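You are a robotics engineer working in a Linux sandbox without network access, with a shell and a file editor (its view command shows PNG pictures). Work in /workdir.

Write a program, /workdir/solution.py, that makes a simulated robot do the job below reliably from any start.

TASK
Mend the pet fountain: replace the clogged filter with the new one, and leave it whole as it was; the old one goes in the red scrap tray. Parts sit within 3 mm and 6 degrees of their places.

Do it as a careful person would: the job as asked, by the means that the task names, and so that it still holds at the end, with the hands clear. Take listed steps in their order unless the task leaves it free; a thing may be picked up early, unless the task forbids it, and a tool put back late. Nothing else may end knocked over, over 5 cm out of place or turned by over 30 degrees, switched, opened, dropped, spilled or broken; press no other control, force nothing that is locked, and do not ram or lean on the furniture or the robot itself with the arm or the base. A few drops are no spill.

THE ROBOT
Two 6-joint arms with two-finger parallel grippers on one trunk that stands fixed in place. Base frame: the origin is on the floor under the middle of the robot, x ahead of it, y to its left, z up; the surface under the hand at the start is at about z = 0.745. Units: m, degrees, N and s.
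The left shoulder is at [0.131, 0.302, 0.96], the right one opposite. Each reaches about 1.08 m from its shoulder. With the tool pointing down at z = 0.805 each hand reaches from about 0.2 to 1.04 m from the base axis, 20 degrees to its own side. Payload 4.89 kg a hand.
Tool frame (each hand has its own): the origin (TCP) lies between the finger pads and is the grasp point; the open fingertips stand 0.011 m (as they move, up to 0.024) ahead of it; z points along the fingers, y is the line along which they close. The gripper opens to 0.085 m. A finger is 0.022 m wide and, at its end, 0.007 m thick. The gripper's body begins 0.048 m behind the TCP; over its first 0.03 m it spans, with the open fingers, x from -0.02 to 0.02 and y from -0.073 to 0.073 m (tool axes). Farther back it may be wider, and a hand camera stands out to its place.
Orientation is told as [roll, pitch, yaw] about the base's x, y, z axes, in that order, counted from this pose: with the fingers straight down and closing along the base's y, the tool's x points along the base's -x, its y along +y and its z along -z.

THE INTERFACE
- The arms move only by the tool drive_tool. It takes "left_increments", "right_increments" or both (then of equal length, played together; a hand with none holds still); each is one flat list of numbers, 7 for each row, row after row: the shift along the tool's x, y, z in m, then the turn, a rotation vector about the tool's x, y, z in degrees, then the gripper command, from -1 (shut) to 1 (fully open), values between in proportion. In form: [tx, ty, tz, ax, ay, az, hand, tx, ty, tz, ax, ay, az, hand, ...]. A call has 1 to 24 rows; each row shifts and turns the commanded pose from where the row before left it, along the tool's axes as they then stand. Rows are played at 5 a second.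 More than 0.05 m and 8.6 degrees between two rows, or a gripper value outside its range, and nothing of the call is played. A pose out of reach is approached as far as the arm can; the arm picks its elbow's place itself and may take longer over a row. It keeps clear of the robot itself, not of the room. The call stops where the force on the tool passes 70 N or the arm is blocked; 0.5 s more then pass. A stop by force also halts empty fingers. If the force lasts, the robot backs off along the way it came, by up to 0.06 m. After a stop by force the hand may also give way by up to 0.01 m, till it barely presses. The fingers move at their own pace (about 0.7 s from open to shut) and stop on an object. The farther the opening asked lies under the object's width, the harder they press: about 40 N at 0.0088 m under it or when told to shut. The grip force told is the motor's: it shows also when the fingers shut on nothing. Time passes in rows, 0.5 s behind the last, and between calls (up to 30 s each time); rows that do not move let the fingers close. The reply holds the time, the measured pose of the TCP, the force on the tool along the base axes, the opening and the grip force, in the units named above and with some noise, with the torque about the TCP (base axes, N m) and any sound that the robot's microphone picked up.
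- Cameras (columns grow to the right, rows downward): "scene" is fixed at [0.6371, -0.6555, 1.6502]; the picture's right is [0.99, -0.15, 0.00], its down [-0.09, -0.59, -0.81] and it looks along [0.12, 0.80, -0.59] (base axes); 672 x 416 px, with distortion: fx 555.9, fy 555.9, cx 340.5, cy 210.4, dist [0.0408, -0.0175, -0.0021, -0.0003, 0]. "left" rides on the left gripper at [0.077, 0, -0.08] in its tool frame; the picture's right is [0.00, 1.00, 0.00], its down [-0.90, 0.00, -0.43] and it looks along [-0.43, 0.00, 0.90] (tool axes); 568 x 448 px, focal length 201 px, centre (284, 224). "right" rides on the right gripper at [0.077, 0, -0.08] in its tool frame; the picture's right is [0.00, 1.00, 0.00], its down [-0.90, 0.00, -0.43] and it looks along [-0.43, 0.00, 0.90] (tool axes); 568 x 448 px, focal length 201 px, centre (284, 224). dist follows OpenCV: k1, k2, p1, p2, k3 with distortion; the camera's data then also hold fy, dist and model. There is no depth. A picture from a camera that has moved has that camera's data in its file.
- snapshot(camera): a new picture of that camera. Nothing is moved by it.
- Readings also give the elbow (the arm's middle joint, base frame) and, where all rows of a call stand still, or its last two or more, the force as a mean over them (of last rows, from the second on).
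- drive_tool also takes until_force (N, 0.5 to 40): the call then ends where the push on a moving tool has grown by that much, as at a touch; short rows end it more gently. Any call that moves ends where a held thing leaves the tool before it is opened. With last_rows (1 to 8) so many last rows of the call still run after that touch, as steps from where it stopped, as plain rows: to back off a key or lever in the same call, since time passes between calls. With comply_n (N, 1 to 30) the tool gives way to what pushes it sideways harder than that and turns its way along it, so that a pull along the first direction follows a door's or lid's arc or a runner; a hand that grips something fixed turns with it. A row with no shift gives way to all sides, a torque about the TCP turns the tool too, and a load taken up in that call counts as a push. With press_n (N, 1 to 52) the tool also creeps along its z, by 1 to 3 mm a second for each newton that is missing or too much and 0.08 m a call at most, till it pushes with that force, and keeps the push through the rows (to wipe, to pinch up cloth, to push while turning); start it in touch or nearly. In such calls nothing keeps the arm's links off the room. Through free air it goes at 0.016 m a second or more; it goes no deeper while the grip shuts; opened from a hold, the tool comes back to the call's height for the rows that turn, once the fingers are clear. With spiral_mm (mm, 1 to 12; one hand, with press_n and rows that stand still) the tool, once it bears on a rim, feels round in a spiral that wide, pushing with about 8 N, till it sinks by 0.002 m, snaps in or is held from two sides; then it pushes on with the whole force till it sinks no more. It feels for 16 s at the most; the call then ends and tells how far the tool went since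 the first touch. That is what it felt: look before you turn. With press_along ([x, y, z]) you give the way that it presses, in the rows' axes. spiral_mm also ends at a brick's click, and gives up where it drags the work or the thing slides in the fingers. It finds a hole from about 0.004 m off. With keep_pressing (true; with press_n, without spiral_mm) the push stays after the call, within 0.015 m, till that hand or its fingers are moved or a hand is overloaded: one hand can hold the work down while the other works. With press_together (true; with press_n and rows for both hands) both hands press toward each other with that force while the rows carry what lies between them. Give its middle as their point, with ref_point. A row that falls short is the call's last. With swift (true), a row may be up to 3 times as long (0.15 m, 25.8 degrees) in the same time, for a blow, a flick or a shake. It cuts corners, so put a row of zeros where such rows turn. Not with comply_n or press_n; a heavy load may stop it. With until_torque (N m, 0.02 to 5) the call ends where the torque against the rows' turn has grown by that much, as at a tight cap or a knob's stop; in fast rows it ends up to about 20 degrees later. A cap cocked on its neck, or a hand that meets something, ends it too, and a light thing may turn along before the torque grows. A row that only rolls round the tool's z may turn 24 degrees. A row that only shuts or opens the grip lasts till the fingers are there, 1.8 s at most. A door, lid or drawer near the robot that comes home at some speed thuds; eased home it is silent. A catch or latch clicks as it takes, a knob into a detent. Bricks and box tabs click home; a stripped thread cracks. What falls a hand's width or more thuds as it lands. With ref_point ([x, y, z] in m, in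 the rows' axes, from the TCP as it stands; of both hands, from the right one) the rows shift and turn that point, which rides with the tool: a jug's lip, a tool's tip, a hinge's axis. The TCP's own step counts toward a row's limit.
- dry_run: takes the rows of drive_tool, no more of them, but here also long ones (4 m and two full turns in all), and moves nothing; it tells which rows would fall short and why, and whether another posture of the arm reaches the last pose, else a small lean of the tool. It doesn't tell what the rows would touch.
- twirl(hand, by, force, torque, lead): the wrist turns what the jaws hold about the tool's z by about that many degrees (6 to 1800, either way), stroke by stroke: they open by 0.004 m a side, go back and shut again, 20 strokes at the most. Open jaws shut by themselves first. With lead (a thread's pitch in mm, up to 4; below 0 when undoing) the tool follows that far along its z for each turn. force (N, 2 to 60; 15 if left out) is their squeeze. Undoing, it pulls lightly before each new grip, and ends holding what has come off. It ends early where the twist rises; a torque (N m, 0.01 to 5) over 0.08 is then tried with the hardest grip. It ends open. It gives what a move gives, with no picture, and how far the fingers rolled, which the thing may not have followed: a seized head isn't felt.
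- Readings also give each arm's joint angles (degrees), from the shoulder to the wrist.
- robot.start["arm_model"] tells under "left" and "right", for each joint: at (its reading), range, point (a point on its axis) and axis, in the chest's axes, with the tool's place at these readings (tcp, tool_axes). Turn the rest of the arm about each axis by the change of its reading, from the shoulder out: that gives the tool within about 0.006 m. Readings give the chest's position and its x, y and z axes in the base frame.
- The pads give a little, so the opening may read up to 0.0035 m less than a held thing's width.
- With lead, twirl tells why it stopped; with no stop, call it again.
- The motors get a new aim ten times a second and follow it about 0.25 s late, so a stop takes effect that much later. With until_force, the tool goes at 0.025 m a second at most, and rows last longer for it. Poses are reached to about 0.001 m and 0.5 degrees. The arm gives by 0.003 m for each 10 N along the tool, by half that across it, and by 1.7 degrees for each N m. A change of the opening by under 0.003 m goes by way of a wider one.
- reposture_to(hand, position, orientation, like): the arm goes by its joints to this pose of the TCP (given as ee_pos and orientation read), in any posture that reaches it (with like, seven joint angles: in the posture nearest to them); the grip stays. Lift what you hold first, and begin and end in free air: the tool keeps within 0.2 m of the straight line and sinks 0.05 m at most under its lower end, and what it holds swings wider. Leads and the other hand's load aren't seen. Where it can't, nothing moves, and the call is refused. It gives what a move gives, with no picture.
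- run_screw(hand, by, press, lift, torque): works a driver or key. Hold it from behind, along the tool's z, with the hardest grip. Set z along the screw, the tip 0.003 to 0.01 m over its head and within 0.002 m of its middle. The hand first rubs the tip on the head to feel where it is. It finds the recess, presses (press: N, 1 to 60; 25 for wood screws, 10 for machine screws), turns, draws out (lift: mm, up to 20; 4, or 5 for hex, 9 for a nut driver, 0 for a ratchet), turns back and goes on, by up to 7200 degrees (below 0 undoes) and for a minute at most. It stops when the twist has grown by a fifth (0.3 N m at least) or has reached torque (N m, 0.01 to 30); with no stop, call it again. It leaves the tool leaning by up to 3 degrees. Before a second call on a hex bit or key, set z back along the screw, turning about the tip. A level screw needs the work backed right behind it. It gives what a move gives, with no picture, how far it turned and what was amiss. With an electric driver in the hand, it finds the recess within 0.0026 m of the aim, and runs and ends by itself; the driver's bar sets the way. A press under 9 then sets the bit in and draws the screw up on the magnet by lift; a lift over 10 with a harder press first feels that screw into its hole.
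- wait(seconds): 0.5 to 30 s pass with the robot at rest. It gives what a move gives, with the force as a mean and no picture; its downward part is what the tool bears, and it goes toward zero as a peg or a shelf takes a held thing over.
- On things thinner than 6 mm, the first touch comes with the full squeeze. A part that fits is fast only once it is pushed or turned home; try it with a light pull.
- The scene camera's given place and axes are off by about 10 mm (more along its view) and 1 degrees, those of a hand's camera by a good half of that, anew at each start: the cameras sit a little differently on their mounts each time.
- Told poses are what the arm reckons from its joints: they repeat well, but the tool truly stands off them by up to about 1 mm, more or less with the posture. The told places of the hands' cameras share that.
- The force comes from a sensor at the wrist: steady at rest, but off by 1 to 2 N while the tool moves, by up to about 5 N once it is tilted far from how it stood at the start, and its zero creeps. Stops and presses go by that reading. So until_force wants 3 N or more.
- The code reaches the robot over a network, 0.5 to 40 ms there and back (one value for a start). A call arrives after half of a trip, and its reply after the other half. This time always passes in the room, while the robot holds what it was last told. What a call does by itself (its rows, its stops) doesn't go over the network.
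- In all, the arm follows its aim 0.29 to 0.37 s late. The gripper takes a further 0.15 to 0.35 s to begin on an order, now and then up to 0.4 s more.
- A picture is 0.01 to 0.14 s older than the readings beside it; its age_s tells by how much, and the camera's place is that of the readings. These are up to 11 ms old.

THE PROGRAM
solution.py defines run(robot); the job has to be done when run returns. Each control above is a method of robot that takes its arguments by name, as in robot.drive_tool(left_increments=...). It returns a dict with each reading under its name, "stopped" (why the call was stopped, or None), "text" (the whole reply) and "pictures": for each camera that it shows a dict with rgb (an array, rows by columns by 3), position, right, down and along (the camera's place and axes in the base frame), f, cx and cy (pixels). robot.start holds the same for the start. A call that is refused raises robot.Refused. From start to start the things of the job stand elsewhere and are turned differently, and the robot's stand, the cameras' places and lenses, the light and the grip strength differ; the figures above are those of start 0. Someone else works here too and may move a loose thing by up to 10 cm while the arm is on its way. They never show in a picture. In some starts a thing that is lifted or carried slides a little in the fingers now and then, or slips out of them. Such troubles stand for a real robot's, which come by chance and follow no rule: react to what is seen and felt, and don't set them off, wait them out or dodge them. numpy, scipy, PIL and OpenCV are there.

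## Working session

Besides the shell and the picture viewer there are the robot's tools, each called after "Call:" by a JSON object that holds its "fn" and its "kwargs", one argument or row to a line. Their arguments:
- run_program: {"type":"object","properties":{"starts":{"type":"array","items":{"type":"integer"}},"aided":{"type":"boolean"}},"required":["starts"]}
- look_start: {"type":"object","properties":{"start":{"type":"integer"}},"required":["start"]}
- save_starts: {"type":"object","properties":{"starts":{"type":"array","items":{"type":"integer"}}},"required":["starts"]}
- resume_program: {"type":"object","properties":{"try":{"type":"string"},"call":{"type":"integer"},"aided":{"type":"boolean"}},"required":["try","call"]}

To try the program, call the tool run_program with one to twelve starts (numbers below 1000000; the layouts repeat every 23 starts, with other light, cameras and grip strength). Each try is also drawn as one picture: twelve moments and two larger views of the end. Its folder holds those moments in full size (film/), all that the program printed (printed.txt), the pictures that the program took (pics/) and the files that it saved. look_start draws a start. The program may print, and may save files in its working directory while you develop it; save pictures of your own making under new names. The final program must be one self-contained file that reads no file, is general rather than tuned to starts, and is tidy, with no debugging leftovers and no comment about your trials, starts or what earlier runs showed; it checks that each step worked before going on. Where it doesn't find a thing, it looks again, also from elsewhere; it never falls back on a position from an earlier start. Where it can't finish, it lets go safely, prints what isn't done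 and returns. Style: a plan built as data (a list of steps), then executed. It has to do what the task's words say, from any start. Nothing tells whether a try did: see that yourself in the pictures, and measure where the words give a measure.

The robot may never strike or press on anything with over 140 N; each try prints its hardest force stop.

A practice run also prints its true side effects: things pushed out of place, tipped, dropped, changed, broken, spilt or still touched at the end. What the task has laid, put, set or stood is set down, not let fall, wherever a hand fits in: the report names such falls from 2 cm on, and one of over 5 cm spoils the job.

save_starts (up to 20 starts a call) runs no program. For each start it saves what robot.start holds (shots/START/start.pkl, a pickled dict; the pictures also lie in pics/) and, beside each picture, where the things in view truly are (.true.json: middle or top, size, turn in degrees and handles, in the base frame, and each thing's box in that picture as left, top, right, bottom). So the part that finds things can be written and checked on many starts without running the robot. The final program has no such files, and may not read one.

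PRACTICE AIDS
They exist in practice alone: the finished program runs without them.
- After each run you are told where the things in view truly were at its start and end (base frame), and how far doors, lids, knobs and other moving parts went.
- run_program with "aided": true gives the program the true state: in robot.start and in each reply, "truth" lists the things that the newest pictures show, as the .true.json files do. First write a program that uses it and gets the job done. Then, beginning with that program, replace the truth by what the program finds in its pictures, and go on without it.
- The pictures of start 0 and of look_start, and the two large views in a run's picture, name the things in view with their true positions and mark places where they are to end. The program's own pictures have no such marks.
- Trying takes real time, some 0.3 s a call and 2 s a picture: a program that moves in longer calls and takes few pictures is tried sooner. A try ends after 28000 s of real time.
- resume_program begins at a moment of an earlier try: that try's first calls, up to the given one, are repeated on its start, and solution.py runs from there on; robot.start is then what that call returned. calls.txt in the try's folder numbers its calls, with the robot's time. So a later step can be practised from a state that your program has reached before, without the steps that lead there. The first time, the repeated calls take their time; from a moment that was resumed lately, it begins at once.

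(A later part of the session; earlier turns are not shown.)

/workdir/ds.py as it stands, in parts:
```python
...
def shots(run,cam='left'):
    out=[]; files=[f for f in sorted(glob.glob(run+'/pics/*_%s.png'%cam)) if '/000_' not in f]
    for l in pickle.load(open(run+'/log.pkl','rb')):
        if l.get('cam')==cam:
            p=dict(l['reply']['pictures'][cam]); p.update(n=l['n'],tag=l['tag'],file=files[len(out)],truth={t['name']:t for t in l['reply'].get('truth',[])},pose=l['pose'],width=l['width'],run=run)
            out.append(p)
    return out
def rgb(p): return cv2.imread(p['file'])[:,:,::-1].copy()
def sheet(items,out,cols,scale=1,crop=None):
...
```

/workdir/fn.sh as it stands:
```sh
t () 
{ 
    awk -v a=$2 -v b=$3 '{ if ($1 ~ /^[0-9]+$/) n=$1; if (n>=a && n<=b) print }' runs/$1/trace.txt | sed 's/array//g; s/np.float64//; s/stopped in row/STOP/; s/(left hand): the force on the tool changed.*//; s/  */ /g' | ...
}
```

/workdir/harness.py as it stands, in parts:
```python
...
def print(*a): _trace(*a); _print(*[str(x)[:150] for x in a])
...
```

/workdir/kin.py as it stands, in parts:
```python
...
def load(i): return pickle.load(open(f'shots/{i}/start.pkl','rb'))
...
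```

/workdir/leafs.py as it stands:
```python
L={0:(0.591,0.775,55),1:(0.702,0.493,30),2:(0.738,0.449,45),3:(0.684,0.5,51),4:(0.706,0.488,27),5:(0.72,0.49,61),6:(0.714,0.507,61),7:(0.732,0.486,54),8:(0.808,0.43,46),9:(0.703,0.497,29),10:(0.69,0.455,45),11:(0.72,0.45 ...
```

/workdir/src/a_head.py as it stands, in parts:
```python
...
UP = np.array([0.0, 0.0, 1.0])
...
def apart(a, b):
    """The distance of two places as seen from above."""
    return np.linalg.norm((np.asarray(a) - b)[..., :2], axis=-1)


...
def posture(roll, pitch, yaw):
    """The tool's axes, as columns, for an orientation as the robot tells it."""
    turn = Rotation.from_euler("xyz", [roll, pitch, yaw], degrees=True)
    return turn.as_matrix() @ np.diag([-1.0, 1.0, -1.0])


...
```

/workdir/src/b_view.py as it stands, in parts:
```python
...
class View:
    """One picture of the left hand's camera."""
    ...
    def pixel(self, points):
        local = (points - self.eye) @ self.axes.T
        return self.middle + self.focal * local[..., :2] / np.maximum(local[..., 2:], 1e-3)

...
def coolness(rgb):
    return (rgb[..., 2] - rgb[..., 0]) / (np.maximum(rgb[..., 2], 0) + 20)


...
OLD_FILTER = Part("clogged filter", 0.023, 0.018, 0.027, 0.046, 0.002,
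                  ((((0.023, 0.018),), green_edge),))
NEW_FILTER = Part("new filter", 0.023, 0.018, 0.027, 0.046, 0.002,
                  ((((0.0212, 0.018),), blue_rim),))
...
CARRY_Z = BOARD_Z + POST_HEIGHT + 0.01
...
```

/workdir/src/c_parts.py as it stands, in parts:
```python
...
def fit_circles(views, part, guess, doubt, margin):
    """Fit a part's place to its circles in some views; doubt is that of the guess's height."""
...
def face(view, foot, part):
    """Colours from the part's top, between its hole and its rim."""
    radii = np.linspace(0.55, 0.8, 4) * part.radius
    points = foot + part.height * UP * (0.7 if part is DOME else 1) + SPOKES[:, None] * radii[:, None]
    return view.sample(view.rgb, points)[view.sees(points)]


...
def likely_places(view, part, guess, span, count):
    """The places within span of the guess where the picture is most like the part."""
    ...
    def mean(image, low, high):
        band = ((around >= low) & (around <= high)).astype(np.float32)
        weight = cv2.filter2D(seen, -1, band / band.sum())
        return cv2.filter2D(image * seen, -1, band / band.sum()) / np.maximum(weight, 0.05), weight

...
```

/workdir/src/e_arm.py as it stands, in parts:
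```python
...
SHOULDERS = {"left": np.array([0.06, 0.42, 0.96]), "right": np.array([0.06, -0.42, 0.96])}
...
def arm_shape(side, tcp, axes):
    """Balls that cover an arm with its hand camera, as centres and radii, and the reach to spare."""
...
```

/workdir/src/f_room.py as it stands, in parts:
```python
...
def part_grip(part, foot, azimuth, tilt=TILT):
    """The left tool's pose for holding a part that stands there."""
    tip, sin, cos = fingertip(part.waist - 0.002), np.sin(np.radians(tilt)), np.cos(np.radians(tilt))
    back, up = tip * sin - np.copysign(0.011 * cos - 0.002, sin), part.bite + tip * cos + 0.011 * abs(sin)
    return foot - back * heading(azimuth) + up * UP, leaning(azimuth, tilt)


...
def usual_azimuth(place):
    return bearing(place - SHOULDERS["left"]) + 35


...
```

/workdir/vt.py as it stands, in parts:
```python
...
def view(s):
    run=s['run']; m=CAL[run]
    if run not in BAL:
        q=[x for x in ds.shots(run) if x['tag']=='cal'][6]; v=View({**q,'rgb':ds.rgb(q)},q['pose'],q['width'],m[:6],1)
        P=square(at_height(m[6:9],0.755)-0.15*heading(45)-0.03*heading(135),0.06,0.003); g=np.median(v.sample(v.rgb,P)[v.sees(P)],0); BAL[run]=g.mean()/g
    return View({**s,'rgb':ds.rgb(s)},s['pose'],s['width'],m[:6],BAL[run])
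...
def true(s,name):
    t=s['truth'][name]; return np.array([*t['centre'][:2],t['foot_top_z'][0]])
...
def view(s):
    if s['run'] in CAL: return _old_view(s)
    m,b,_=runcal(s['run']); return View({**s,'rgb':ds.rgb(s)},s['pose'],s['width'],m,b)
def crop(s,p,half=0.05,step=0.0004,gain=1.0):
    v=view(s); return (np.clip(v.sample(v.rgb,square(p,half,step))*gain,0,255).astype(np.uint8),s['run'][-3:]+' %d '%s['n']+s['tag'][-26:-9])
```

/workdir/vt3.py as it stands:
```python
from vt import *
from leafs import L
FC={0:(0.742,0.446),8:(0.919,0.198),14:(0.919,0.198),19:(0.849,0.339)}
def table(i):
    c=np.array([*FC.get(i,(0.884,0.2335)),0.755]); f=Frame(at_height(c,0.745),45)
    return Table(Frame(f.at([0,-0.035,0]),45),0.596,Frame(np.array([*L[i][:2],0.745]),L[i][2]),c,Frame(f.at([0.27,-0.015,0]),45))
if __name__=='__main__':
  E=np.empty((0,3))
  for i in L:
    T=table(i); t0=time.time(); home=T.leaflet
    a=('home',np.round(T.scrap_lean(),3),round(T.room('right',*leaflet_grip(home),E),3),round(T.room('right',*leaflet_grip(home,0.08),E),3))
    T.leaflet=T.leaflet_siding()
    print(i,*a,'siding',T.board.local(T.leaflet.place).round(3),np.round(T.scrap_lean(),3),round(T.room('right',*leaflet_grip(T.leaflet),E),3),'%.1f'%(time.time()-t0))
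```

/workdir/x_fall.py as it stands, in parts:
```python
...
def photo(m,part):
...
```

Call:
{"fn": "run_program", "kwargs": {
  "starts": [23,24,25,26,27,28,29,30,31,32,33,34],
  "aided": true
}}

```text
start 23: the program ran to its end; ended at 218 s after 174 calls; force stops 0; side effects: none; picture: runs/024_start23/film.png
truly, at the start (base frame, m): new filter middle [0.508, 0.173, 0.754], turned -21.0 degrees; drinking disc middle [0.742, 0.446, 0.815], turned 45.0 degrees; blue fountain dome middle [0.742, 0.446, 0.837], turned 45.0 degrees; yellow spout middle [0.742, 0.446, 0.86], turned 45.0 degrees; pet scrap top [0.944, 0.626, 0.759], turned 45.0 degrees; pet fountain leaflet middle [0.591, 0.775, 0.878], turned 55.0 degrees
truly, at the end (base frame, m): drinking disc middle [0.742, 0.445, 0.815], turned 46.0 degrees; blue fountain dome middle [0.741, 0.445, 0.837], turned 47.0 degrees; yellow spout middle [0.742, 0.446, 0.86], turned 46.0 degrees; clogged filter middle [0.928, 0.611, 0.768], turned 41.0 degrees; pet scrap top [0.943, 0.627, 0.759], turned 45.0 degrees
The fountain is whole, with the new filter; the clogged one lies in the scrap tray.

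start 24: the program ran to its end; ended at 145 s after 107 calls; force stops 0; side effects: none; picture: runs/024_start24/film.png
truly, at the start (base frame, m): new filter middle [0.717, 0.045, 0.764], turned 49.0 degrees; drinking disc middle [0.884, 0.233, 0.815], turned 45.0 degrees; blue fountain dome middle [0.884, 0.233, 0.837], turned 45.0 degrees; yellow spout middle [0.884, 0.233, 0.86], turned 45.0 degrees; pet scrap top [1.085, 0.414, 0.759], turned 45.0 degrees
truly, at the end (base frame, m): filter cage middle [0.597, 0.278, 0.762], turned 108.0 degrees; new filter middle [0.717, 0.045, 0.764], turned 49.0 degrees; drinking disc middle [0.597, 0.278, 0.79], turned 108.0 degrees; blue fountain dome middle [0.746, 0.146, 0.766], turned 34.0 degrees; yellow spout middle [0.832, 0.088, 0.763], turned 34.0 degrees; clogged filter middle [0.884, 0.233, 0.791], turned 45.0 degrees; pet scrap top [1.085, 0.414, 0.759], turned 45.0 degrees; pet fountain bowl middle [0.884, 0.233, 0.807], turned 45.0 degrees; grey pet board middle [0.909, 0.209, 0.75], turned 45.0 degrees
Stopped, as the cage isn't to be found. Not done: take off the cage; lay the clogged filter in the scrap tray; fit the new filter; fit the cage; fit t

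start 25: the program ran to its end; ended at 343 s after 248 calls; force stops 0; side effects: none; picture: runs/024_start25/film.png
truly, at the start (base frame, m): new filter middle [0.695, 0.111, 0.764], turned 45.0 degrees; drinking disc middle [0.884, 0.233, 0.815], turned 45.0 degrees; blue fountain dome middle [0.884, 0.233, 0.837], turned 45.0 degrees; yellow spout middle [0.884, 0.233, 0.86], turned 45.0 degrees; pet scrap top [1.085, 0.414, 0.759], turned 45.0 degrees
truly, at the end (base frame, m): drinking disc middle [0.883, 0.234, 0.815], turned 46.0 degrees; blue fountain dome middle [0.883, 0.234, 0.837], turned 41.0 degrees; yellow spout middle [0.883, 0.233, 0.86], turned 45.0 degrees; clogged filter middle [1.067, 0.4, 0.768], turned 50.0 degrees; pet scrap top [1.084, 0.415, 0.759], turned 44.0 degrees
Again: fit the new filter, as the new filter has moved.
The fountain is whole, with the new filter; the clogged one lies in the scrap tray.

start 26: the program ran to its end; ended at 329 s after 235 calls; force stops 0; side effects: none; picture: runs/024_start26/film.png
truly, at the start (base frame, m): new filter middle [0.667, 0.024, 0.764], turned -165.0 degrees; drinking disc middle [0.884, 0.234, 0.815], turned 45.0 degrees; blue fountain dome middle [0.884, 0.234, 0.837], turned 45.0 degrees; yellow spout middle [0.884, 0.234, 0.86], turned 45.0 degrees; pet scrap top [1.085, 0.414, 0.759], turned 45.0 degrees
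truly, at the end (base frame, m): drinking disc middle [0.884, 0.233, 0.815], turned 43.0 degrees; blue fountain dome middle [0.883, 0.233, 0.837], turned 44.0 degrees; yellow spout middle [0.883, 0.233, 0.86], turned 45.0 degrees; clogged filter middle [1.069, 0.399, 0.768], turned 50.0 degrees; pet scrap top [1.085, 0.414, 0.759], turned 45.0 degrees
The fountain is whole, with the new filter; the clogged one lies in the scrap tray.

start 27: the program ran to its end; ended at 295 s after 219 calls; force stops 0; side effects: none; picture: runs/024_start27/film.png
truly, at the start (base frame, m): new filter middle [0.701, 0.062, 0.764], turned 31.0 degrees; drinking disc middle [0.884, 0.233, 0.815], turned 45.0 degrees; blue fountain dome middle [0.884, 0.233, 0.837], turned 45.0 degrees; yellow spout middle [0.884, 0.233, 0.86], turned 45.0 degrees; pet scrap top [1.085, 0.414, 0.759], turned 45.0 degrees; pet fountain leaflet middle [0.706, 0.488, 0.878], turned 27.0 degrees
truly, at the end (base frame, m): drinking disc middle [0.884, 0.234, 0.815], turned 14.0 degrees; blue fountain dome middle [0.884, 0.234, 0.837], turned 44.0 degrees; yellow spout middle [0.884, 0.233, 0.86], turned 44.0 degrees; clogged filter middle [1.068, 0.4, 0.768], turned 50.0 degrees; pet scrap top [1.084, 0.415, 0.759], turned 45.0 degrees
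Again: fit the new filter, as the new filter has moved.
The fountain is whole, with the new filter; the clogged one lies in the scrap tray.

start 28: the program ran to its end; ended at 191 s after 134 calls; force stops 0; side effects: none; picture: runs/024_start28/film.png
truly, at the start (base frame, m): new filter middle [0.778, -0.073, 0.764], turned -173.0 degrees; drinking disc middle [0.884, 0.234, 0.815], turned 45.0 degrees; blue fountain dome middle [0.884, 0.234, 0.837], turned 45.0 degrees; yellow spout middle [0.884, 0.234, 0.86], turned 45.0 degrees; pet scrap top [1.085, 0.414, 0.759], turned 45.0 degrees
truly, at the end (base frame, m): new filter middle [0.66, 0.258, 0.754], turned 178.0 degrees; drinking disc middle [0.717, 0.088, 0.8], turned 31.0 degrees; blue fountain dome middle [0.724, 0.337, 0.756], turned 105.0 degrees; yellow spout middle [0.888, 0.074, 0.763], turned 35.0 degrees; clogged filter middle [1.069, 0.4, 0.768], turned 50.0 degrees; pet scrap top [1.085, 0.415, 0.759], turned 45.0 degrees; pet fountain bowl middle [0.884, 0.234, 0.807], turned 45.0 degrees; grey pet board middle [0.909, 0.209, 0.75], turned 45.0 degrees; pet fountain leaflet middle [0.685, 0.645, 0.878], turned 45.0 degrees
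Again: fit the new filter, as the new filter has moved.
Stopped, as the left arm can't reach that far. Not done: fit the new filter; fit the cage; fit the disc; fit the dome; push the spout home; put the le

start 29: the program ran to its end; ended at 290 s after 204 calls; force stops 0; side effects: none; picture: runs/024_start29/film.png
truly, at the start (base frame, m): new filter middle [0.766, 0.063, 0.764], turned 59.0 degrees; drinking disc middle [0.884, 0.233, 0.815], turned 45.0 degrees; blue fountain dome middle [0.884, 0.233, 0.837], turned 45.0 degrees; yellow spout middle [0.884, 0.233, 0.86], turned 45.0 degrees; pet scrap top [1.085, 0.414, 0.759], turned 45.0 degrees
truly, at the end (base frame, m): drinking disc middle [0.884, 0.234, 0.815], turned 14.0 degrees; blue fountain dome middle [0.884, 0.234, 0.837], turned 44.0 degrees; yellow spout middle [0.884, 0.233, 0.86], turned 44.0 degrees; clogged filter middle [1.07, 0.4, 0.768], turned 47.0 degrees; pet scrap top [1.085, 0.414, 0.759], turned 45.0 degrees
The fountain is whole, with the new filter; the clogged one lies in the scrap tray.

start 30: the program ran to its end; ended at 287 s after 213 calls; force stops 0; side effects: none; picture: runs/024_start30/film.png
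truly, at the start (base frame, m): new filter middle [0.703, 0.043, 0.764], turned 131.0 degrees; drinking disc middle [0.884, 0.234, 0.815], turned 45.0 degrees; blue fountain dome middle [0.884, 0.234, 0.837], turned 45.0 degrees; yellow spout middle [0.884, 0.234, 0.86], turned 45.0 degrees; pet scrap top [1.085, 0.414, 0.759], turned 45.0 degrees
truly, at the end (base frame, m): drinking disc middle [0.884, 0.234, 0.815], turned 13.0 degrees; blue fountain dome middle [0.884, 0.234, 0.837], turned 43.0 degrees; yellow spout middle [0.884, 0.234, 0.86], turned 44.0 degrees; clogged filter middle [1.072, 0.4, 0.768], turned 45.0 degrees; pet scrap top [1.085, 0.414, 0.759], turned 45.0 degrees
Again: fit the new filter, as the new filter has moved.
The fountain is whole, with the new filter; the clogged one lies in the scrap tray.

start 31: the program ran to its end; ended at 29 s after 23 calls; force stops 0; side effects: none; picture: runs/024_start31/film.png
truly, at the start (base frame, m): new filter middle [0.789, -0.128, 0.764], turned 132.0 degrees; drinking disc middle [0.919, 0.198, 0.815], turned 45.0 degrees; blue fountain dome middle [0.919, 0.198, 0.837], turned 45.0 degrees; yellow spout middle [0.919, 0.198, 0.86], turned 45.0 degrees; pet scrap top [1.121, 0.379, 0.759], turned 45.0 degrees
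truly, at the end (base frame, m): new filter middle [0.789, -0.128, 0.764], turned 132.0 degrees; drinking disc middle [0.919, 0.198, 0.815], turned 45.0 degrees; blue fountain dome middle [0.919, 0.198, 0.837], turned 45.0 degrees; yellow spout middle [0.919, 0.198, 0.86], turned 45.0 degrees; pet scrap top [1.121, 0.379, 0.759], turned 45.0 degrees; pet fountain bowl middle [0.919, 0.198, 0.807], turned 45.0 degrees; grey pet board middle [0.944, 0.174, 0.75], turned 45.0 degrees; pet fountain leaflet middle [0.808, 0.43, 0.878], turned 46.0 degrees
Stopped, as the left arm can't reach that far. Not done: survey the table and calibrate the camera; slide the leaflet out of the arm's way; find the n
Couldn't tidy up, as the left arm can't reach that far.

start 32: the program ran to its end; ended at 276 s after 205 calls; force stops 0; side effects: none; picture: runs/024_start32/film.png
truly, at the start (base frame, m): new filter middle [0.766, 0.021, 0.764], turned 34.0 degrees; drinking disc middle [0.884, 0.234, 0.815], turned 45.0 degrees; blue fountain dome middle [0.884, 0.234, 0.837], turned 45.0 degrees; yellow spout middle [0.884, 0.234, 0.86], turned 45.0 degrees; pet scrap top [1.085, 0.414, 0.759], turned 45.0 degrees
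truly, at the end (base frame, m): drinking disc middle [0.884, 0.234, 0.815], turned 5.0 degrees; blue fountain dome middle [0.883, 0.234, 0.837], turned 44.0 degrees; yellow spout middle [0.883, 0.233, 0.86], turned 44.0 degrees; clogged filter middle [1.069, 0.4, 0.768], turned 50.0 degrees; pet scrap top [1.085, 0.415, 0.759], turned 45.0 degrees
The fountain is whole, with the new filter; the clogged one lies in the scrap tray.

start 33: the program ran to its end; ended at 335 s after 235 calls; force stops 0; side effects: none; picture: runs/024_start33/film.png
truly, at the start (base frame, m): new filter middle [0.829, -0.027, 0.764], turned -26.0 degrees; drinking disc middle [0.884, 0.233, 0.815], turned 45.0 degrees; blue fountain dome middle [0.884, 0.233, 0.837], turned 45.0 degrees; yellow spout middle [0.884, 0.233, 0.86], turned 45.0 degrees; pet scrap top [1.085, 0.414, 0.759], turned 45.0 degrees; pet fountain leaflet middle [0.691, 0.455, 0.878], turned 45.0 degrees
truly, at the end (base frame, m): drinking disc middle [0.883, 0.233, 0.815], turned 44.0 degrees; blue fountain dome middle [0.883, 0.233, 0.837], turned 45.0 degrees; yellow spout middle [0.884, 0.233, 0.86], turned 45.0 degrees; clogged filter middle [1.068, 0.398, 0.768], turned 50.0 degrees; pet scrap top [1.085, 0.414, 0.759], turned 45.0 degrees
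The fountain is whole, with the new filter; the clogged one lies in the scrap tray.

start 34: the program ran to its end; ended at 419 s after 289 calls; force stops 0; side effects: pet bowl was pushed out of place; picture: runs/024_start34/film.png
truly, at the start (base frame, m): new filter middle [0.667, 0.021, 0.764], turned 55.0 degrees; drinking disc middle [0.884, 0.233, 0.815], turned 45.0 degrees; blue fountain dome middle [0.884, 0.233, 0.837], turned 45.0 degrees; yellow spout middle [0.884, 0.233, 0.86], turned 45.0 degrees; pet scrap top [1.085, 0.414, 0.759], turned 45.0 degrees
truly, at the end (base frame, m): drinking disc middle [0.918, 0.197, 0.815], turned 9.0 degrees; blue fountain dome middle [0.732, 0.345, 0.757], turned 88.0 degrees; yellow spout middle [0.748, 0.16, 0.763], turned 37.0 degrees; clogged filter middle [1.065, 0.4, 0.768], turned 45.0 degrees; pet scrap top [1.082, 0.415, 0.759], turned 44.0 degrees; pet fountain bowl middle [0.917, 0.196, 0.807], turned 9.0 degrees; grey pet board middle [0.909, 0.209, 0.75], turned 45.0 degrees; pet fountain leaflet middle [0.686, 0.643, 0.878], turned 45.0 degrees; red scrap tray middle [1.082, 0.415, 0.766], turned 44.0 degrees
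Again: take off the dome, as it slipped out of the fingers.
Again: fit the dome, as the dome didn't slide down the post.
Again: fit the dome, as the dome didn't slide down the post.
Again: fit the dome, as the dome didn't slide down the post.
Again: fit the dome, as the dome didn't slide down the post.
Again: fit the dome, as the dome didn't slide down the post.
Again: fit the dome, as the dome didn't slide down the post.
Stopped, as 6 tries have failed. Not done: fit the dome; push the spout home; put the leaflet back.
```

```bash
cd /workdir; . ./fn.sh; grep -n "take_off_cage" runs/024_start24/trace.txt | head -3 | cut -c1-150; grep -A4 "take_off_cage/travel" runs/024_start24/trace.txt | cut -c1-170 | head -12; echo ---28; tail -22 runs/024_start28/trace.txt | sed 's/array//g' | cut -c1-260; echo ---31; tail -9 runs/024_start31/trace.txt | cut -c1-330
```

```text
94: 91 125.5 l take_off_cage/travel [0.597, 0.2735, 0.9153] F [-0.4, -1.6, 1.4] w 0.052 0.0  
95: 92 128.1 l take_off_cage/travel [0.8826, 0.2314, 0.9149] F [-0.5, -0.6, 0.8] w 0.052 0.0  
101: 95 130.7 l take_off_cage/take_off(cage)/pick(cage)/locate(cage)/search(cage)/travel [0.7296, -0.0114, 1.0109] F [0.5, -0.3, 0.9] w 0.076 0.1  
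 91 125.5 l take_off_cage/travel [0.597, 0.2735, 0.9153] F [-0.4, -1.6, 1.4] w 0.052 0.0  
 92 128.1 l take_off_cage/travel [0.8826, 0.2314, 0.9149] F [-0.5, -0.6, 0.8] w 0.052 0.0  
      sight bowl [0.885 0.233 0.755] 0.01 -> (array([0.8848, 0.233 , 0.7554]), 0.77, 0.0)
      sight clogged filter [0.885 0.233 0.782] 0.01 -> None
      sight bowl [0.885 0.233 0.755] 0.01 -> (array([0.8849, 0.2328, 0.7556]), 0.79, 0.0)
      sight cage [0.885 0.233 0.77 ] 0.02 -> None
---28
Again: fit the new filter, as the new filter has moved.
116 165.2 l fit(new)/pick(new)/locate(new)/travel [0.7736, -0.0734, 0.8919] F [0.0, -0.6, 0.3] w 0.0684 0.0  
      sight new filter [ 0.778 -0.074  0.755] 0.02 -> None
      sight new filter [ 0.778 -0.074  0.755] 0.13 -> (([ 0.7747, -0.0193,  0.7555]), 1.0, 0.0)
118 166.3 l fit(new)/pick(new)/locate(new)/travel [0.7737, -0.0733, 0.9157] F [0.3, -0.5, 0.1] w 0.0684 0.0  
119 169.6 l fit(new)/pick(new)/locate(new)/travel [0.7735, -0.0236, 0.9147] F [0.2, -0.9, -0.8] w 0.0684 0.1  
120 170.8 l fit(new)/pick(new)/locate(new)/travel [0.7728, -0.0214, 0.8924] F [0.2, -0.5, -0.8] w 0.0684 0.1  
      sight new filter [ 0.775 -0.019  0.755] 0.02 -> (([ 0.7751, -0.0196,  0.7555]), 1.0, 0.0)
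122 172.0 l fit(new)/pick(new) [0.7745, -0.0234, 0.8276] F [0.0, -0.7, -0.8] w 0.0684 0.1  
      sight new filter [ 0.775 -0.02   0.755] 0.015 -> (([ 0.7749, -0.0199,  0.755 ]), 1.0, 0.0)
124 174.8 l fit(new)/pick(new) [0.7749, -0.0237, 0.7825] F [0.2, -1.1, -0.7] w 0.0684 0.1 {'until_force': 6} 
      sight new filter [ 0.775 -0.02   0.755] 0.015 -> (([ 0.7749, -0.0201,  0.7553]), 1.0, 0.0)
126 177.0 l fit(new)/pick(new)/open_to [0.7749, -0.0237, 0.7827] F [0.3, -0.6, -0.7] w 0.0452 21.6  
127 179.3 l fit(new)/pick(new)/lift/carry [0.7735, -0.0229, 0.8902] F [0.2, -1.0, -1.3] w 0.0452 21.2   !left hand out of reach, approached as far as the arm can: row 8 (row 8: joint 3 at its end (1 is at the shoulder); short by 0.008 m and 0.0 degrees)
Stopped, as the left arm can't reach that far. Not done: fit the new filter; fit the cage; fit the disc; fit the dome; push the spout home; put the leaflet back.
128 181.2 l withdraw/lift/carry [0.7733, -0.0225, 0.8972] F [-0.1, -0.8, -1.3] w 0.0452 21.5  
129 185.0 l withdraw/lower(new)/carry [0.659, 0.2539, 0.897] F [0.3, -1.3, -1.2] w 0.0452 21.2  
      sight new filter [0.66  0.257 0.869] 0.015 -> None
131 187.0 l withdraw/lower(new)/carry [0.6593, 0.2532, 0.7842] F [-0.1, -1.0, 0.1] w 0.0444 5.9  
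132 188.0 l withdraw/lower(new)/carry [0.6593, 0.2533, 0.7843] F [0.1, -1.2, 0.0] w 0.044 19.4 {'until_force': 3} stopped in row 2 (left hand): the force on the tool changed by as much
133 189.5 l withdraw/open_to [0.6593, 0.2533, 0.7844] F [0.0, -1.0, -0.4] w 0.0853 0.0  
134 191.0 l withdraw [0.6591, 0.2535, 0.9146] F [-0.2, -1.0, -1.3] w 0.0853 0.1  
---31
 13  17.9 l survey/travel [0.8989, 0.1878, 0.9546] F [-0.9, 0.1, -1.2] w 0.0853 0.1  
 15  21.0 l survey/travel [0.8586, 0.1476, 0.9867] F [0.6, -0.4, -0.5] w 0.0853 0.0  
 17  23.6 l survey/travel [0.8711, 0.1283, 0.9587] F [-1.0, 1.3, 0.1] w 0.0853 0.1  
 19  24.7 l survey/travel [0.8661, 0.1745, 0.9659] F [-0.3, -0.2, -0.5] w 0.0853 0.1  
 21  27.4 l survey/overlook/travel [0.8213, 0.1506, 1.0697] F [0.8, 0.3, -0.6] w 0.0853 0.1   !left hand out of reach, approached as far as the arm can: row 9 (row 9: joint 3 at its end (1 is at the shoulder); short by 0.008 m and 3.0 degrees)
Stopped, as the left arm can't reach that far. Not done: survey the table and calibrate the camera; slide the leaflet out of the arm's way; find the new filter; take off the spout; take off the dome; take off the disc; take off the cage; lay the clogged filter in the scrap tray; fit the new filter; fit the cage; fit the disc; fi
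 22  28.3 l withdraw [0.8211, 0.1507, 1.0697] F [0.6, -0.1, -0.4] w 0.0853 0.1  
 23  29.3 l withdraw/put_leaflet_back/overlook/travel [0.8168, 0.1498, 1.0749] F [0.2, -0.5, -0.9] w 0.0853 0.1   !left hand out of reach, approached as far as the arm can: row 1 (row 1: joint 3 at its end (1 is at the shoulder); short by 0.007 m and 3.0 degrees)
Couldn't tidy up, as the left arm can't reach that far.
```

```bash
cd /workdir; . ./fn.sh; grep -n "slipped\|didn't slide" runs/024_start34/trace.txt | head -3; grep "fit(dome)" runs/024_start34/trace.txt | head -1 | cut -c1-20;  grep "take_off(dome)" runs/024_start34/trace.txt | head -1 | cut -c1-20; cat tr.py; cat ds.py
```

```text
74:Again: take off the dome, as it slipped out of the fingers.
224:Again: fit the dome, as the dome didn't slide down the post.
257:Again: fit the dome, as the dome didn't slide down the post.
176 237.8 l fit(dome
 59  87.1 l take_off
import pickle,sys,numpy as np
def show(run,names,lo=0,hi=9999):
    L=pickle.load(open(f'runs/{run}/log.pkl','rb')); prev=None
    for l in L:
        r=l['reply']
        cur=[(t['name'][-4:],t.get('centre'),t.get('tilt')) for t in r.get('truth',[]) if any(n in t['name'] for n in names)]
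        if lo<=l['n']<=hi and cur!=prev: print(l['n'],r.get('clock',''),l['tag'],cur)
        prev=cur
if __name__=='__main__': show(sys.argv[1],sys.argv[2].split(','),*map(int,sys.argv[3:]))
import pickle,glob,numpy as np,cv2,os
def shots(run,cam='left'):
    out=[]; files=[f for f in sorted(glob.glob(run+'/pics/*_%s.png'%cam)) if '/000_' not in f]
    for l in pickle.load(open(run+'/log.pkl','rb')):
        if l.get('cam')==cam:
            p=dict(l['reply']['pictures'][cam]); p.update(n=l['n'],tag=l['tag'],file=files[len(out)],truth={t['name']:t for t in l['reply'].get('truth',[])},pose=l['pose'],width=l['width'],run=run)
            out.append(p)
    return out
def rgb(p): return cv2.imread(p['file'])[:,:,::-1].copy()
def sheet(items,out,cols,scale=1,crop=None):
    ims=[]
    for it in items:
        im,lab=(rgb(it),it['run'][-3:]+' %d '%it['n']+it['tag']) if isinstance(it,dict) else it
        if crop: im=im[crop[1]:crop[3],crop[0]:crop[2]]
        im=cv2.resize(im,None,fx=scale,fy=scale,interpolation=cv2.INTER_AREA if scale<1 else cv2.INTER_CUBIC).copy()
        cv2.putText(im,lab,(3,12),0,0.42,(255,0,255),1); ims.append(im)
    while len(ims)%cols: ims.append(np.zeros_like(ims[0]))
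    cv2.imwrite(out,np.vstack([np.hstack(ims[i:i+cols]) for i in range(0,len(ims),cols)])[:,:,::-1])
```

```bash
cd /workdir; . ./fn.sh; t 024_start34 62 76 190; echo ...; t 024_start34 160 200 200; python tr.py 024_start34 dome,disc,bowl 165 215 | cut -c1-230
```

```text
 62 89.9 l take_off(dome)/pick(dome) [0.8806, 0.2329, 0.8964] F [0.9, 1.0, -0.3] w 0.0765 0.0 
 sight dome [0.884 0.234 0.826] 0.015 -> (([0.8841, 0.2337, 0.8249]), 0.92, 0.0)
 64 92.5 l take_off(dome)/pick(dome) [0.8807, 0.2334, 0.851] F [0.8, 0.9, -0.3] w 0.0765 0.1 {'until_force': 6} 
 sight dome [0.884 0.234 0.826] 0.015 -> (([0.8835, 0.234 , 0.8256]), 1.0, 0.0)
 66 94.4 l take_off(dome)/pick(dome)/open_to [0.8807, 0.2331, 0.8512] F [0.9, 1.1, 0.2] w 0.0538 30.2 
 67 95.6 l take_off(dome)/pick(dome)/lift/carry [0.8808, 0.233, 0.8957] F [0.9, 1.0, -0.4] w 0.0538 29.8 
 68 98.7 l take_off(dome)/lower(dome)/carry [0.7324, 0.3416, 0.8958] F [0.5, -1.0, 0.2] w 0.0538 30.2 
 sight dome [0.732 0.344 0.871] 0.015 -> (([0.7315, 0.3441, 0.8712]), 0.94, 0.0)
 70 101.0 l take_off(dome)/lower(dome)/carry [0.7335, 0.3413, 0.7819] F [0.3, -0.9, 0.9] w 0.0483 0.1 STOP 6 (left hand): the held thing left the tool; the comman !heard: thud
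 71 102.6 l take_off(dome)/lower(dome)/carry/open_to [0.7335, 0.3414, 0.782] F [-0.1, -0.7, 0.5] w 0.0755 0.1 
Again: take off the dome, as it slipped out of the fingers.
 72 104.0 l take_off(dome)/pick(dome)/locate(dome)/travel [0.733, 0.3413, 0.9147] F [-0.5, -0.8, 0.4] w 0.0755 0.1 
 73 107.1 l take_off(dome)/pick(dome)/locate(dome)/travel [0.881, 0.2323, 0.9615] F [-0.2, 1.6, 0.1] w 0.0755 0.1 
 sight dome [0.884 0.234 0.826] 0.02 -> None
 sight dome [0.884 0.234 0.826] 0.13 -> None
 75 109.4 l take_off(dome)/pick(dome)/locate(dome)/search(dome)/travel [0.7298, -0.0103, 0.9997] F [0.5, 1.6, -0.4] w 0.0755 0.1 
 sight bowl [0.884 0.234 0.755] 0.01 -> (([0.8839, 0.2344, 0.7545]), 0.94, 0.0)
 sight dome [ 0.733 -0.01 0.755] 0.25 -> None
 sight dome [ 0.733 -0.01 0.755] 0.25 -> None
 sight dome [0.884 0.234 0.804] 0.09 -> None
 sight dome [0.884 0.234 0.826] 0.02 -> None
...
161 211.7 l fit_cage/pick(disc)/open_to [0.821, 0.025, 0.8213] F [-0.4, 1.4, -0.3] w 0.0317 24.5 
162 213.9 l fit_cage/pick(disc)/lift/carry [0.8208, 0.0249, 0.936] F [0.6, 1.5, -1.6] w 0.0317 24.7 
163 217.2 l fit_cage/lower(disc)/carry [0.592, 0.2678, 0.9356] F [0.3, -1.4, -0.7] w 0.0317 24.3 
 sight disc [0.592 0.273 0.903] 0.015 -> (([0.5911, 0.273 , 0.9025]), (1.0), 0.0)
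165 219.1 l fit_cage/lower(disc)/carry [0.5911, 0.2671, 0.8237] F [0.2, -0.9, -0.3] w 0.0317 24.9 
166 220.7 l fit_cage/lower(disc)/carry [0.5917, 0.2673, 0.8114] F [0.0, -0.5, 0.9] w 0.0317 24.7 {'until_force': 3} STOP 6 
167 223.1 l fit_cage/lift/carry [0.5913, 0.2672, 0.9375] F [0.1, -0.8, -1.3] w 0.0317 24.7 
168 226.0 l fit_cage/slide_on(disc)/carry [0.7599, 0.1836, 0.9381] F [0.1, 0.9, -1.3] w 0.0317 24.6 
 sight disc [0.765 0.186 0.905] 0.015 -> (([0.7642, 0.1857, 0.9052]), (1.0), 0.4)
 sight bowl [0.883 0.234 0.755] 0.01 -> (([0.8838, 0.2342, 0.7548]), 0.93, 0.0)
170 227.7 l fit_cage/slide_on(disc)/carry [0.8795, 0.232, 0.9366] F [0.1, 0.7, -1.3] w 0.0317 24.8 
 sight disc [0.884 0.234 0.904] 0.015 -> (([0.8839, 0.2339, 0.9039]), (1.0), 0.3)
172 232.8 l fit_cage/slide_on(disc) [0.8798, 0.2318, 0.8362] F [0.2, 0.8, 0.5] w 0.0317 24.7 {'until_force': 8} STOP 22 
173 234.0 l fit_cage/slide_on(disc)/let_go(disc)/open_to [0.8798, 0.2318, 0.8361] F [0.2, 1.1, 0.1] w 0.0518 0.2 
174 235.4 l fit_cage/slide_on(disc)/let_go(disc) [0.879, 0.2324, 0.9166] F [0.2, 0.5, 0.1] w 0.0518 0.0 
 sight disc [0.884 0.234 0.804] 0.02 -> (([0.8841, 0.2339, 0.8039]), (1.0), 0.2)
176 237.8 l fit(dome)/pick(dome)/locate(dome)/travel [0.8791, 0.2324, 1.1999] F [0.2, 0.5, -0.6] w 0.0762 0.0 
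177 241.2 l fit(dome)/pick(dome)/locate(dome)/travel [0.7329, 0.3396, 1.2008] F [-0.2, -1.4, 1.0] w 0.0762 0.0 
178 243.4 l fit(dome)/pick(dome)/locate(dome)/travel [0.7323, 0.3402, 0.8947] F [-0.4, -1.4, 1.0] w 0.0762 0.1 
 sight dome [0.732 0.343 0.759] 0.02 -> (([0.732 , 0.3432, 0.7601]), 1.0, 0.0)
180 244.5 l fit(dome)/pick(dome) [0.7322, 0.34, 0.8302] F [-0.2, -1.3, 1.5] w 0.0762 0.0 
 sight dome [0.732 0.343 0.76 ] 0.015 -> (([0.7319, 0.343 , 0.7596]), 1.0, 0.0)
182 247.1 l fit(dome)/pick(dome) [0.7329, 0.3396, 0.785] F [0.2, -1.2, 1.7] w 0.0762 0.0 {'until_force': 6} 
 sight dome [0.732 0.343 0.76 ] 0.015 -> (([0.7318, 0.3433, 0.7582]), 1.0, 0.0)
184 249.2 l fit(dome)/pick(dome)/open_to [0.7329, 0.3395, 0.7851] F [-0.3, -0.9, 1.5] w 0.0528 29.9 
185 251.4 l fit(dome)/pick(dome)/lift/carry [0.7328, 0.3398, 0.8969] F [-0.4, -1.2, 0.3] w 0.0528 30.2 
186 254.9 l fit(dome)/slide_on(dome)/carry [0.809, 0.2034, 0.8974] F [0.1, 0.4, -0.7] w 0.0528 29.7 
 sight dome [0.813 0.205 0.871] 0.015 -> (([0.8114, 0.2051, 0.8701]), 0.98, 0.0)
 sight bowl [0.884 0.234 0.755] 0.01 -> (([0.8833, 0.234 , 0.7548]), 0.99, 0.0)
188 256.2 l fit(dome)/slide_on(dome)/carry [0.881, 0.2323, 0.8976] F [-0.2, 0.6, 0.1] w 0.0525 28.9 
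 sight dome [0.883 0.234 0.87 ] 0.015 -> (([0.8835, 0.2336, 0.8702]), 1.0, 0.0)
 sight bowl [0.883 0.234 0.755] 0.01 -> (([0.8838, 0.2337, 0.7548]), 1.0, 0.0)
190 257.1 l fit(dome)/slide_on(dome) [0.881, 0.2324, 0.8977] F [-0.1, 0.5, -0.3] w 0.0525 29.1 
191 259.5 l fit(dome)/slide_on(dome) [0.8813, 0.2326, 0.8657] F [0.0, 0.6, 1.0] w 0.0525 29.3 {'until_force': 8} STOP 10 
192 265.0 l fit(dome)/slide_on(dome) [0.8799, 0.2325, 0.8656] F [1.6, 0.5, 0.2] w 0.0525 29.0 {'press_n': 8, 'spiral_mm': 4, 'press_along': [(-0.5015107371594574), np.float64(0.003019942030594469), np
193 266.2 l fit(dome)/slide_on(dome) [0.8801, 0.2326, 0.8656] F [1.1, 1.0, 0.5] w 0.0525 29.5 {'until_force': 8} STOP 3 
194 273.1 l fit(dome)/slide_on(dome) [0.8814, 0.233, 0.8657] F [-0.8, 0.5, 0.9] w 0.0525 29.4 {'press_n': 8, 'spiral_mm': 4, 'press_along': [(-0.5135412520581701), np.float64(-0.0014976050197413188), 
195 274.2 l fit(dome)/slide_on(dome) [0.8815, 0.2328, 0.8657] F [0.0, 0.6, 0.5] w 0.0525 28.7 {'until_force': 8} STOP 3 
196 275.4 l fit(dome)/slide_on(dome)/lift/carry [0.8815, 0.233, 0.8973] F [-0.1, 0.7, -0.1] w 0.0525 29.6 
Again: fit the dome, as the dome didn't slide down the post.
197 276.2 l fit(dome)/pick(dome)/lift/carry [0.8815, 0.233, 0.8972] F [-0.3, 0.7, -0.6] w 0.0525 28.9 
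198 277.5 l fit(dome)/slide_on(dome)/carry [0.8127, 0.2048, 0.908] F [4.8, 4.2, 17.7] w 0.0525 29.8 
 sight dome [0.816 0.206 0.881] 0.015 -> None
 sight bowl [0.884 0.234 0.755] 0.01 -> None
 sight bowl [0.884 0.234 0.755] 0.13 -> None
200 278.6 l fit(dome)/slide_on(dome)/carry [0.8474, 0.1664, 0.9071] F [4.0, 6.0, 16.3] w 0.0525 30.0 
 sight dome [0.85 0.168 0.88 ] 0.015 -> None
 sight bowl [0.884 0.234 0.755] 0.01 -> None
 sight bowl [0.884 0.234 0.755] 0.13 -> (([0.895 , 0.1982, 0.7546]), 0.48, 0.0)
165 219.1 fit_cage/lower(disc)/carry [('disc', [0.591, 0.272, 0.802], 0), ('dome', [0.732, 0.343, 0.757], 180), ('bowl', [0.884, 0.233, 0.807], 0)]
166 220.7 fit_cage/lower(disc)/carry [('disc', [0.591, 0.272, 0.79], 0), ('dome', [0.732, 0.343, 0.757], 180), ('bowl', [0.884, 0.233, 0.807], 0)]
167 223.1 fit_cage/lift/carry [('disc', [0.591, 0.272, 0.916], 0), ('dome', [0.732, 0.343, 0.757], 180), ('bowl', [0.884, 0.233, 0.807], 0)]
168 226.0 fit_cage/slide_on(disc)/carry [('disc', [0.764, 0.185, 0.916], 0), ('dome', [0.732, 0.343, 0.757], 180), ('bowl', [0.884, 0.233, 0.807], 0)]
170 227.7 fit_cage/slide_on(disc)/carry [('disc', [0.884, 0.234, 0.915], 0), ('dome', [0.732, 0.343, 0.757], 180), ('bowl', [0.884, 0.233, 0.807], 0)]
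172 232.8 fit_cage/slide_on(disc) [('disc', [0.884, 0.234, 0.815], 0), ('dome', [0.732, 0.343, 0.757], 180), ('bowl', [0.884, 0.233, 0.807], 0)]
177 241.2 fit(dome)/pick(dome)/locate(dome)/travel [('disc', [0.884, 0.234, 0.815], 0), ('dome', [0.732, 0.343, 0.757], 180)]
178 243.4 fit(dome)/pick(dome)/locate(dome)/travel [('disc', [0.884, 0.234, 0.815], 0), ('dome', [0.732, 0.343, 0.757], 180), ('bowl', [0.884, 0.233, 0.807], 0)]
184 249.2 fit(dome)/pick(dome)/open_to [('disc', [0.884, 0.234, 0.815], 0), ('dome', [0.731, 0.342, 0.757], 179), ('bowl', [0.884, 0.233, 0.807], 0)]
185 251.4 fit(dome)/pick(dome)/lift/carry [('disc', [0.884, 0.234, 0.815], 0), ('dome', [0.731, 0.342, 0.868], 179), ('bowl', [0.884, 0.233, 0.807], 0)]
186 254.9 fit(dome)/slide_on(dome)/carry [('disc', [0.884, 0.234, 0.815], 0), ('dome', [0.812, 0.205, 0.869], 179), ('bowl', [0.884, 0.233, 0.807], 0)]
188 256.2 fit(dome)/slide_on(dome)/carry [('disc', [0.884, 0.234, 0.815], 0), ('dome', [0.884, 0.233, 0.869], 179), ('bowl', [0.884, 0.233, 0.807], 0)]
191 259.5 fit(dome)/slide_on(dome) [('disc', [0.884, 0.234, 0.815], 0), ('dome', [0.884, 0.233, 0.838], 179), ('bowl', [0.884, 0.233, 0.807], 0)]
192 265.0 fit(dome)/slide_on(dome) [('disc', [0.884, 0.234, 0.815], 0), ('dome', [0.883, 0.233, 0.838], 180), ('bowl', [0.884, 0.233, 0.807], 0)]
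193 266.2 fit(dome)/slide_on(dome) [('disc', [0.884, 0.234, 0.815], 0), ('dome', [0.883, 0.233, 0.837], 180), ('bowl', [0.884, 0.233, 0.807], 0)]
194 273.1 fit(dome)/slide_on(dome) [('disc', [0.884, 0.234, 0.815], 0), ('dome', [0.884, 0.234, 0.838], 179), ('bowl', [0.883, 0.234, 0.807], 0)]
195 274.2 fit(dome)/slide_on(dome) [('disc', [0.884, 0.234, 0.815], 0), ('dome', [0.884, 0.233, 0.838], 179), ('bowl', [0.884, 0.234, 0.807], 0)]
196 275.4 fit(dome)/slide_on(dome)/lift/carry [('disc', [0.884, 0.234, 0.815], 0), ('dome', [0.884, 0.234, 0.869], 179), ('bowl', [0.884, 0.234, 0.807], 0)]
198 277.5 fit(dome)/slide_on(dome)/carry [('disc', [0.849, 0.218, 0.845], 28), ('dome', [0.826, 0.209, 0.883], 128), ('bowl', [0.853, 0.22, 0.838], 28)]
200 278.6 fit(dome)/slide_on(dome)/carry [('disc', [0.878, 0.186, 0.843], 26), ('dome', [0.86, 0.171, 0.883], 130), ('bowl', [0.881, 0.189, 0.837], 26)]
202 279.8 fit(dome)/slide_on(dome)/carry [('disc', [0.909, 0.203, 0.816], 1), ('dome', [0.903, 0.2, 0.872], 136), ('bowl', [0.909, 0.203, 0.808], 1)]
204 280.8 fit(dome)/slide_on(dome) [('disc', [0.914, 0.205, 0.822], 5), ('dome', [0.914, 0.205, 0.873], 153), ('bowl', [0.913, 0.205, 0.814], 5)]
206 281.7 fit(dome)/slide_on(dome) [('disc', [0.915, 0.206, 0.822], 6), ('dome', [0.918, 0.207, 0.873], 166), ('bowl', [0.914, 0.205, 0.815], 6)]
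208 282.6 fit(dome)/slide_on(dome) [('disc', [0.913, 0.205, 0.82], 4), ('dome', [0.916, 0.206, 0.871], 166), ('bowl', [0.912, 0.205, 0.813], 4)]
210 283.5 fit(dome)/slide_on(dome) [('disc', [0.913, 0.205, 0.82], 4), ('dome', [0.915, 0.205, 0.87], 166), ('bowl', [0.912, 0.205, 0.812], 4)]
212 284.4 fit(dome)/slide_on(dome) [('disc', [0.912, 0.205, 0.819], 3), ('dome', [0.914, 0.206, 0.87], 166), ('bowl', [0.912, 0.205, 0.812], 3)]
213 285.8 fit(dome)/slide_on(dome) [('disc', [0.909, 0.205, 0.815], 0), ('dome', [0.912, 0.205, 0.864], 179), ('bowl', [0.909, 0.205, 0.807], 0)]
214 293.5 fit(dome)/slide_on(dome) [('disc', [0.909, 0.205, 0.815], 0), ('dome', [0.909, 0.204, 0.837], 180), ('bowl', [0.909, 0.205, 0.807], 0)]
```

```bash
cd /workdir; cat > f1.py <<'E'
from vt import *
items=[]
TN={'new':'new filter','spout':'yellow spout','dome':'blue fountain dome','cage':'filter cage','clogged':'clogged filter'}
for run in ['runs/023_start16','runs/023_start21','runs/023_start0','runs/022_start21']:
    S=[s for s in ds.shots(run) if 'photo' in s['tag']]
    seen={}
    for s in S:
        key=s['tag'].split('photo(')[1].split(')')[0]; t=s['truth'].get(TN[key])
        if t is None: continue
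        seen[key]=seen.get(key,0)+1
        if seen[key] in (1,2):
            im=ds.rgb(s); v=View({**s,'rgb':im},s['pose'],s['width'],np.zeros(6),1); p=v.pixel(np.array(t['centre'])).round().astype(int)
            im=cv2.getRectSubPix(im,(90,90),tuple(map(float,p)))
            items.append((cv2.resize(im,None,fx=2.2,fy=2.2,interpolation=cv2.INTER_CUBIC),'%s %d %s %s'%(run[-2:],s['n'],key,t['tilt'])))
ds.sheet(items,'my/a.png',6)
print(t)
E
python f1.py
```

```text
{'name': 'yellow spout', 'centre': [0.693, 0.326, 0.753], 'size': [0.036, 0.036, 0.017], 'yaw': -146.0, 'tilt': 180, 'foot_top_z': [0.745, 0.762]}
```

View /workdir/my/a.png

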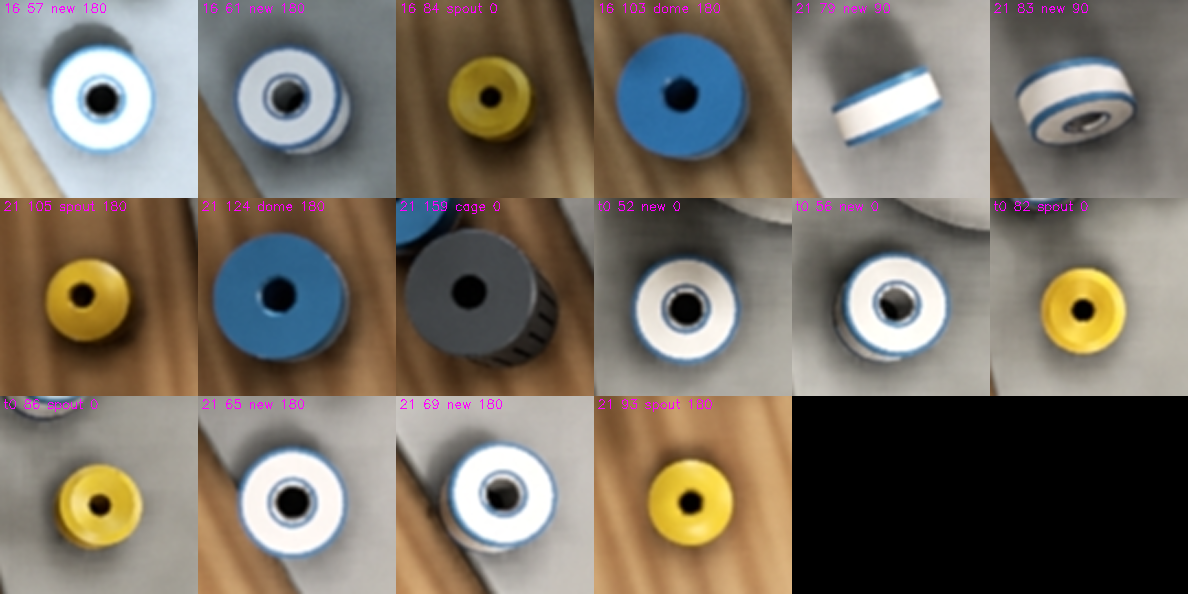

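```bash
cd /workdir; cat > r2.py <<'E'
from vt3 import *
import glob
# model spare vs elbow angle
rows=[]
for run in ['024_start28','024_start31','024_start25','024_start33']:
    for l in pickle.load(open(f'runs/{run}/log.pkl','rb')):
        r=l['reply']
        if l.get('side')=='left':
            tcp,ax=np.array(r['left_ee_pos']),posture(*r['left_orientation'])
            j=r['left_joint angles']
            if j[2]<25 or j[3]<25: rows.append((round(arm_shape('left',tcp,ax)[2],4),j[3],'reach' in r['text']))
print(sorted(set(rows))[:14])
NF=[]
for f in sorted(glob.glob('shots/*/pics/*scene.true.json')+glob.glob('shots/*/*scene.true.json')):
    import json
    d=json.load(open(f)); d=d if isinstance(d,list) else d.get('things',d)
    for t in d:
        if t['name']=='new filter': NF.append(tuple(t['centre'][:2]))
NF=sorted(set(NF),key=lambda p:-np.hypot(p[0]-.06,p[1]-.42)); print(NF[:8])
for p in NF[:4]+[(0.86,-0.15),(0.9,-0.1),(0.8,-0.2)]:
    foot=np.array([*p,CARRY_Z]); out=[]
    for t in (30,36,42,48,60):
        out.append(max((round(arm_shape('left',*part_grip(NEW_FILTER,foot,usual_azimuth(foot)+d,t))[2],3),int(d)) for d in np.r_[-60:30:3]))
    print(p,round(float(apart(foot,SHOULDERS['left'])),3),[(float(a),b) for a,b in out])
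S=[s for s in ds.shots('runs/024_start24') if 'take_off_cage' in s['tag']][:2]
s=S[0]; v=view(s); g=np.array([0.8848,0.233,0.782])
for pl in likely_places(v,OLD_FILTER,g,0.01,2):
    f=fit_circles([v],OLD_FILTER,pl,0.002,0.005); c=face(v,f.place,OLD_FILTER); light=c.mean(1)
    print(pl,f,np.median(np.abs(np.diff(light)))/(light.mean()+10),np.median(coolness(c)))
ds.sheet([crop(s,g+0.018*UP,0.05,0.0003)],'my/a.png',1)
E
python r2.py
```

```text
[(np.float64(-0.0001), 1.4, False), (np.float64(-0.0), 1.1, False), (np.float64(0.0001), 1.4, True), (np.float64(0.0002), 2.0, True), (np.float64(0.0003), 2.6, True), (np.float64(0.0008), 5.6, False), (np.float64(0.0011), 6.6, False), (np.float64(0.0078), 15.7, False), (np.float64(0.012), 19.6, False), (np.float64(0.012), 19.7, False), (np.float64(0.0124), 19.7, False), (np.float64(0.0132), 20.6, False), (np.float64(0.0135), 20.8, False), (np.float64(0.0136), 20.9, False)]
[(0.789, -0.128), (0.829, -0.027), (0.825, -0.023), (0.815, -0.025), (0.778, -0.073), (0.764, -0.048), (0.765, -0.017), (0.728, -0.066)]
(0.789, -0.128) 0.912 [(0.121, -36), (0.143, -36), (0.161, -36), (0.176, -36), (0.194, -39)]
(0.829, -0.027) 0.889 [(0.144, -36), (0.165, -36), (0.184, -36), (0.199, -36), (0.217, -39)]
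(0.825, -0.023) 0.884 [(0.149, -36), (0.171, -36), (0.19, -36), (0.205, -36), (0.222, -39)]
(0.815, -0.025) 0.876 [(0.157, -36), (0.179, -36), (0.197, -36), (0.212, -36), (0.23, -39)]
(0.86, -0.15) 0.982 [(0.051, -36), (0.072, -36), (0.09, -36), (0.104, -39), (0.121, -42)]
(0.9, -0.1) 0.988 [(0.045, -36), (0.066, -36), (0.084, -39), (0.099, -39), (0.116, -42)]
(0.8, -0.2) 0.965 [(0.068, -36), (0.089, -36), (0.107, -36), (0.122, -39), (0.139, -42)]
[0.8838 0.232  0.782 ] Sighting(place=array([0.88311678, 0.23325514, 0.78246527]), quality=0.3672769069671631, tilt=0.0) 0.23806578 -0.22033215
```

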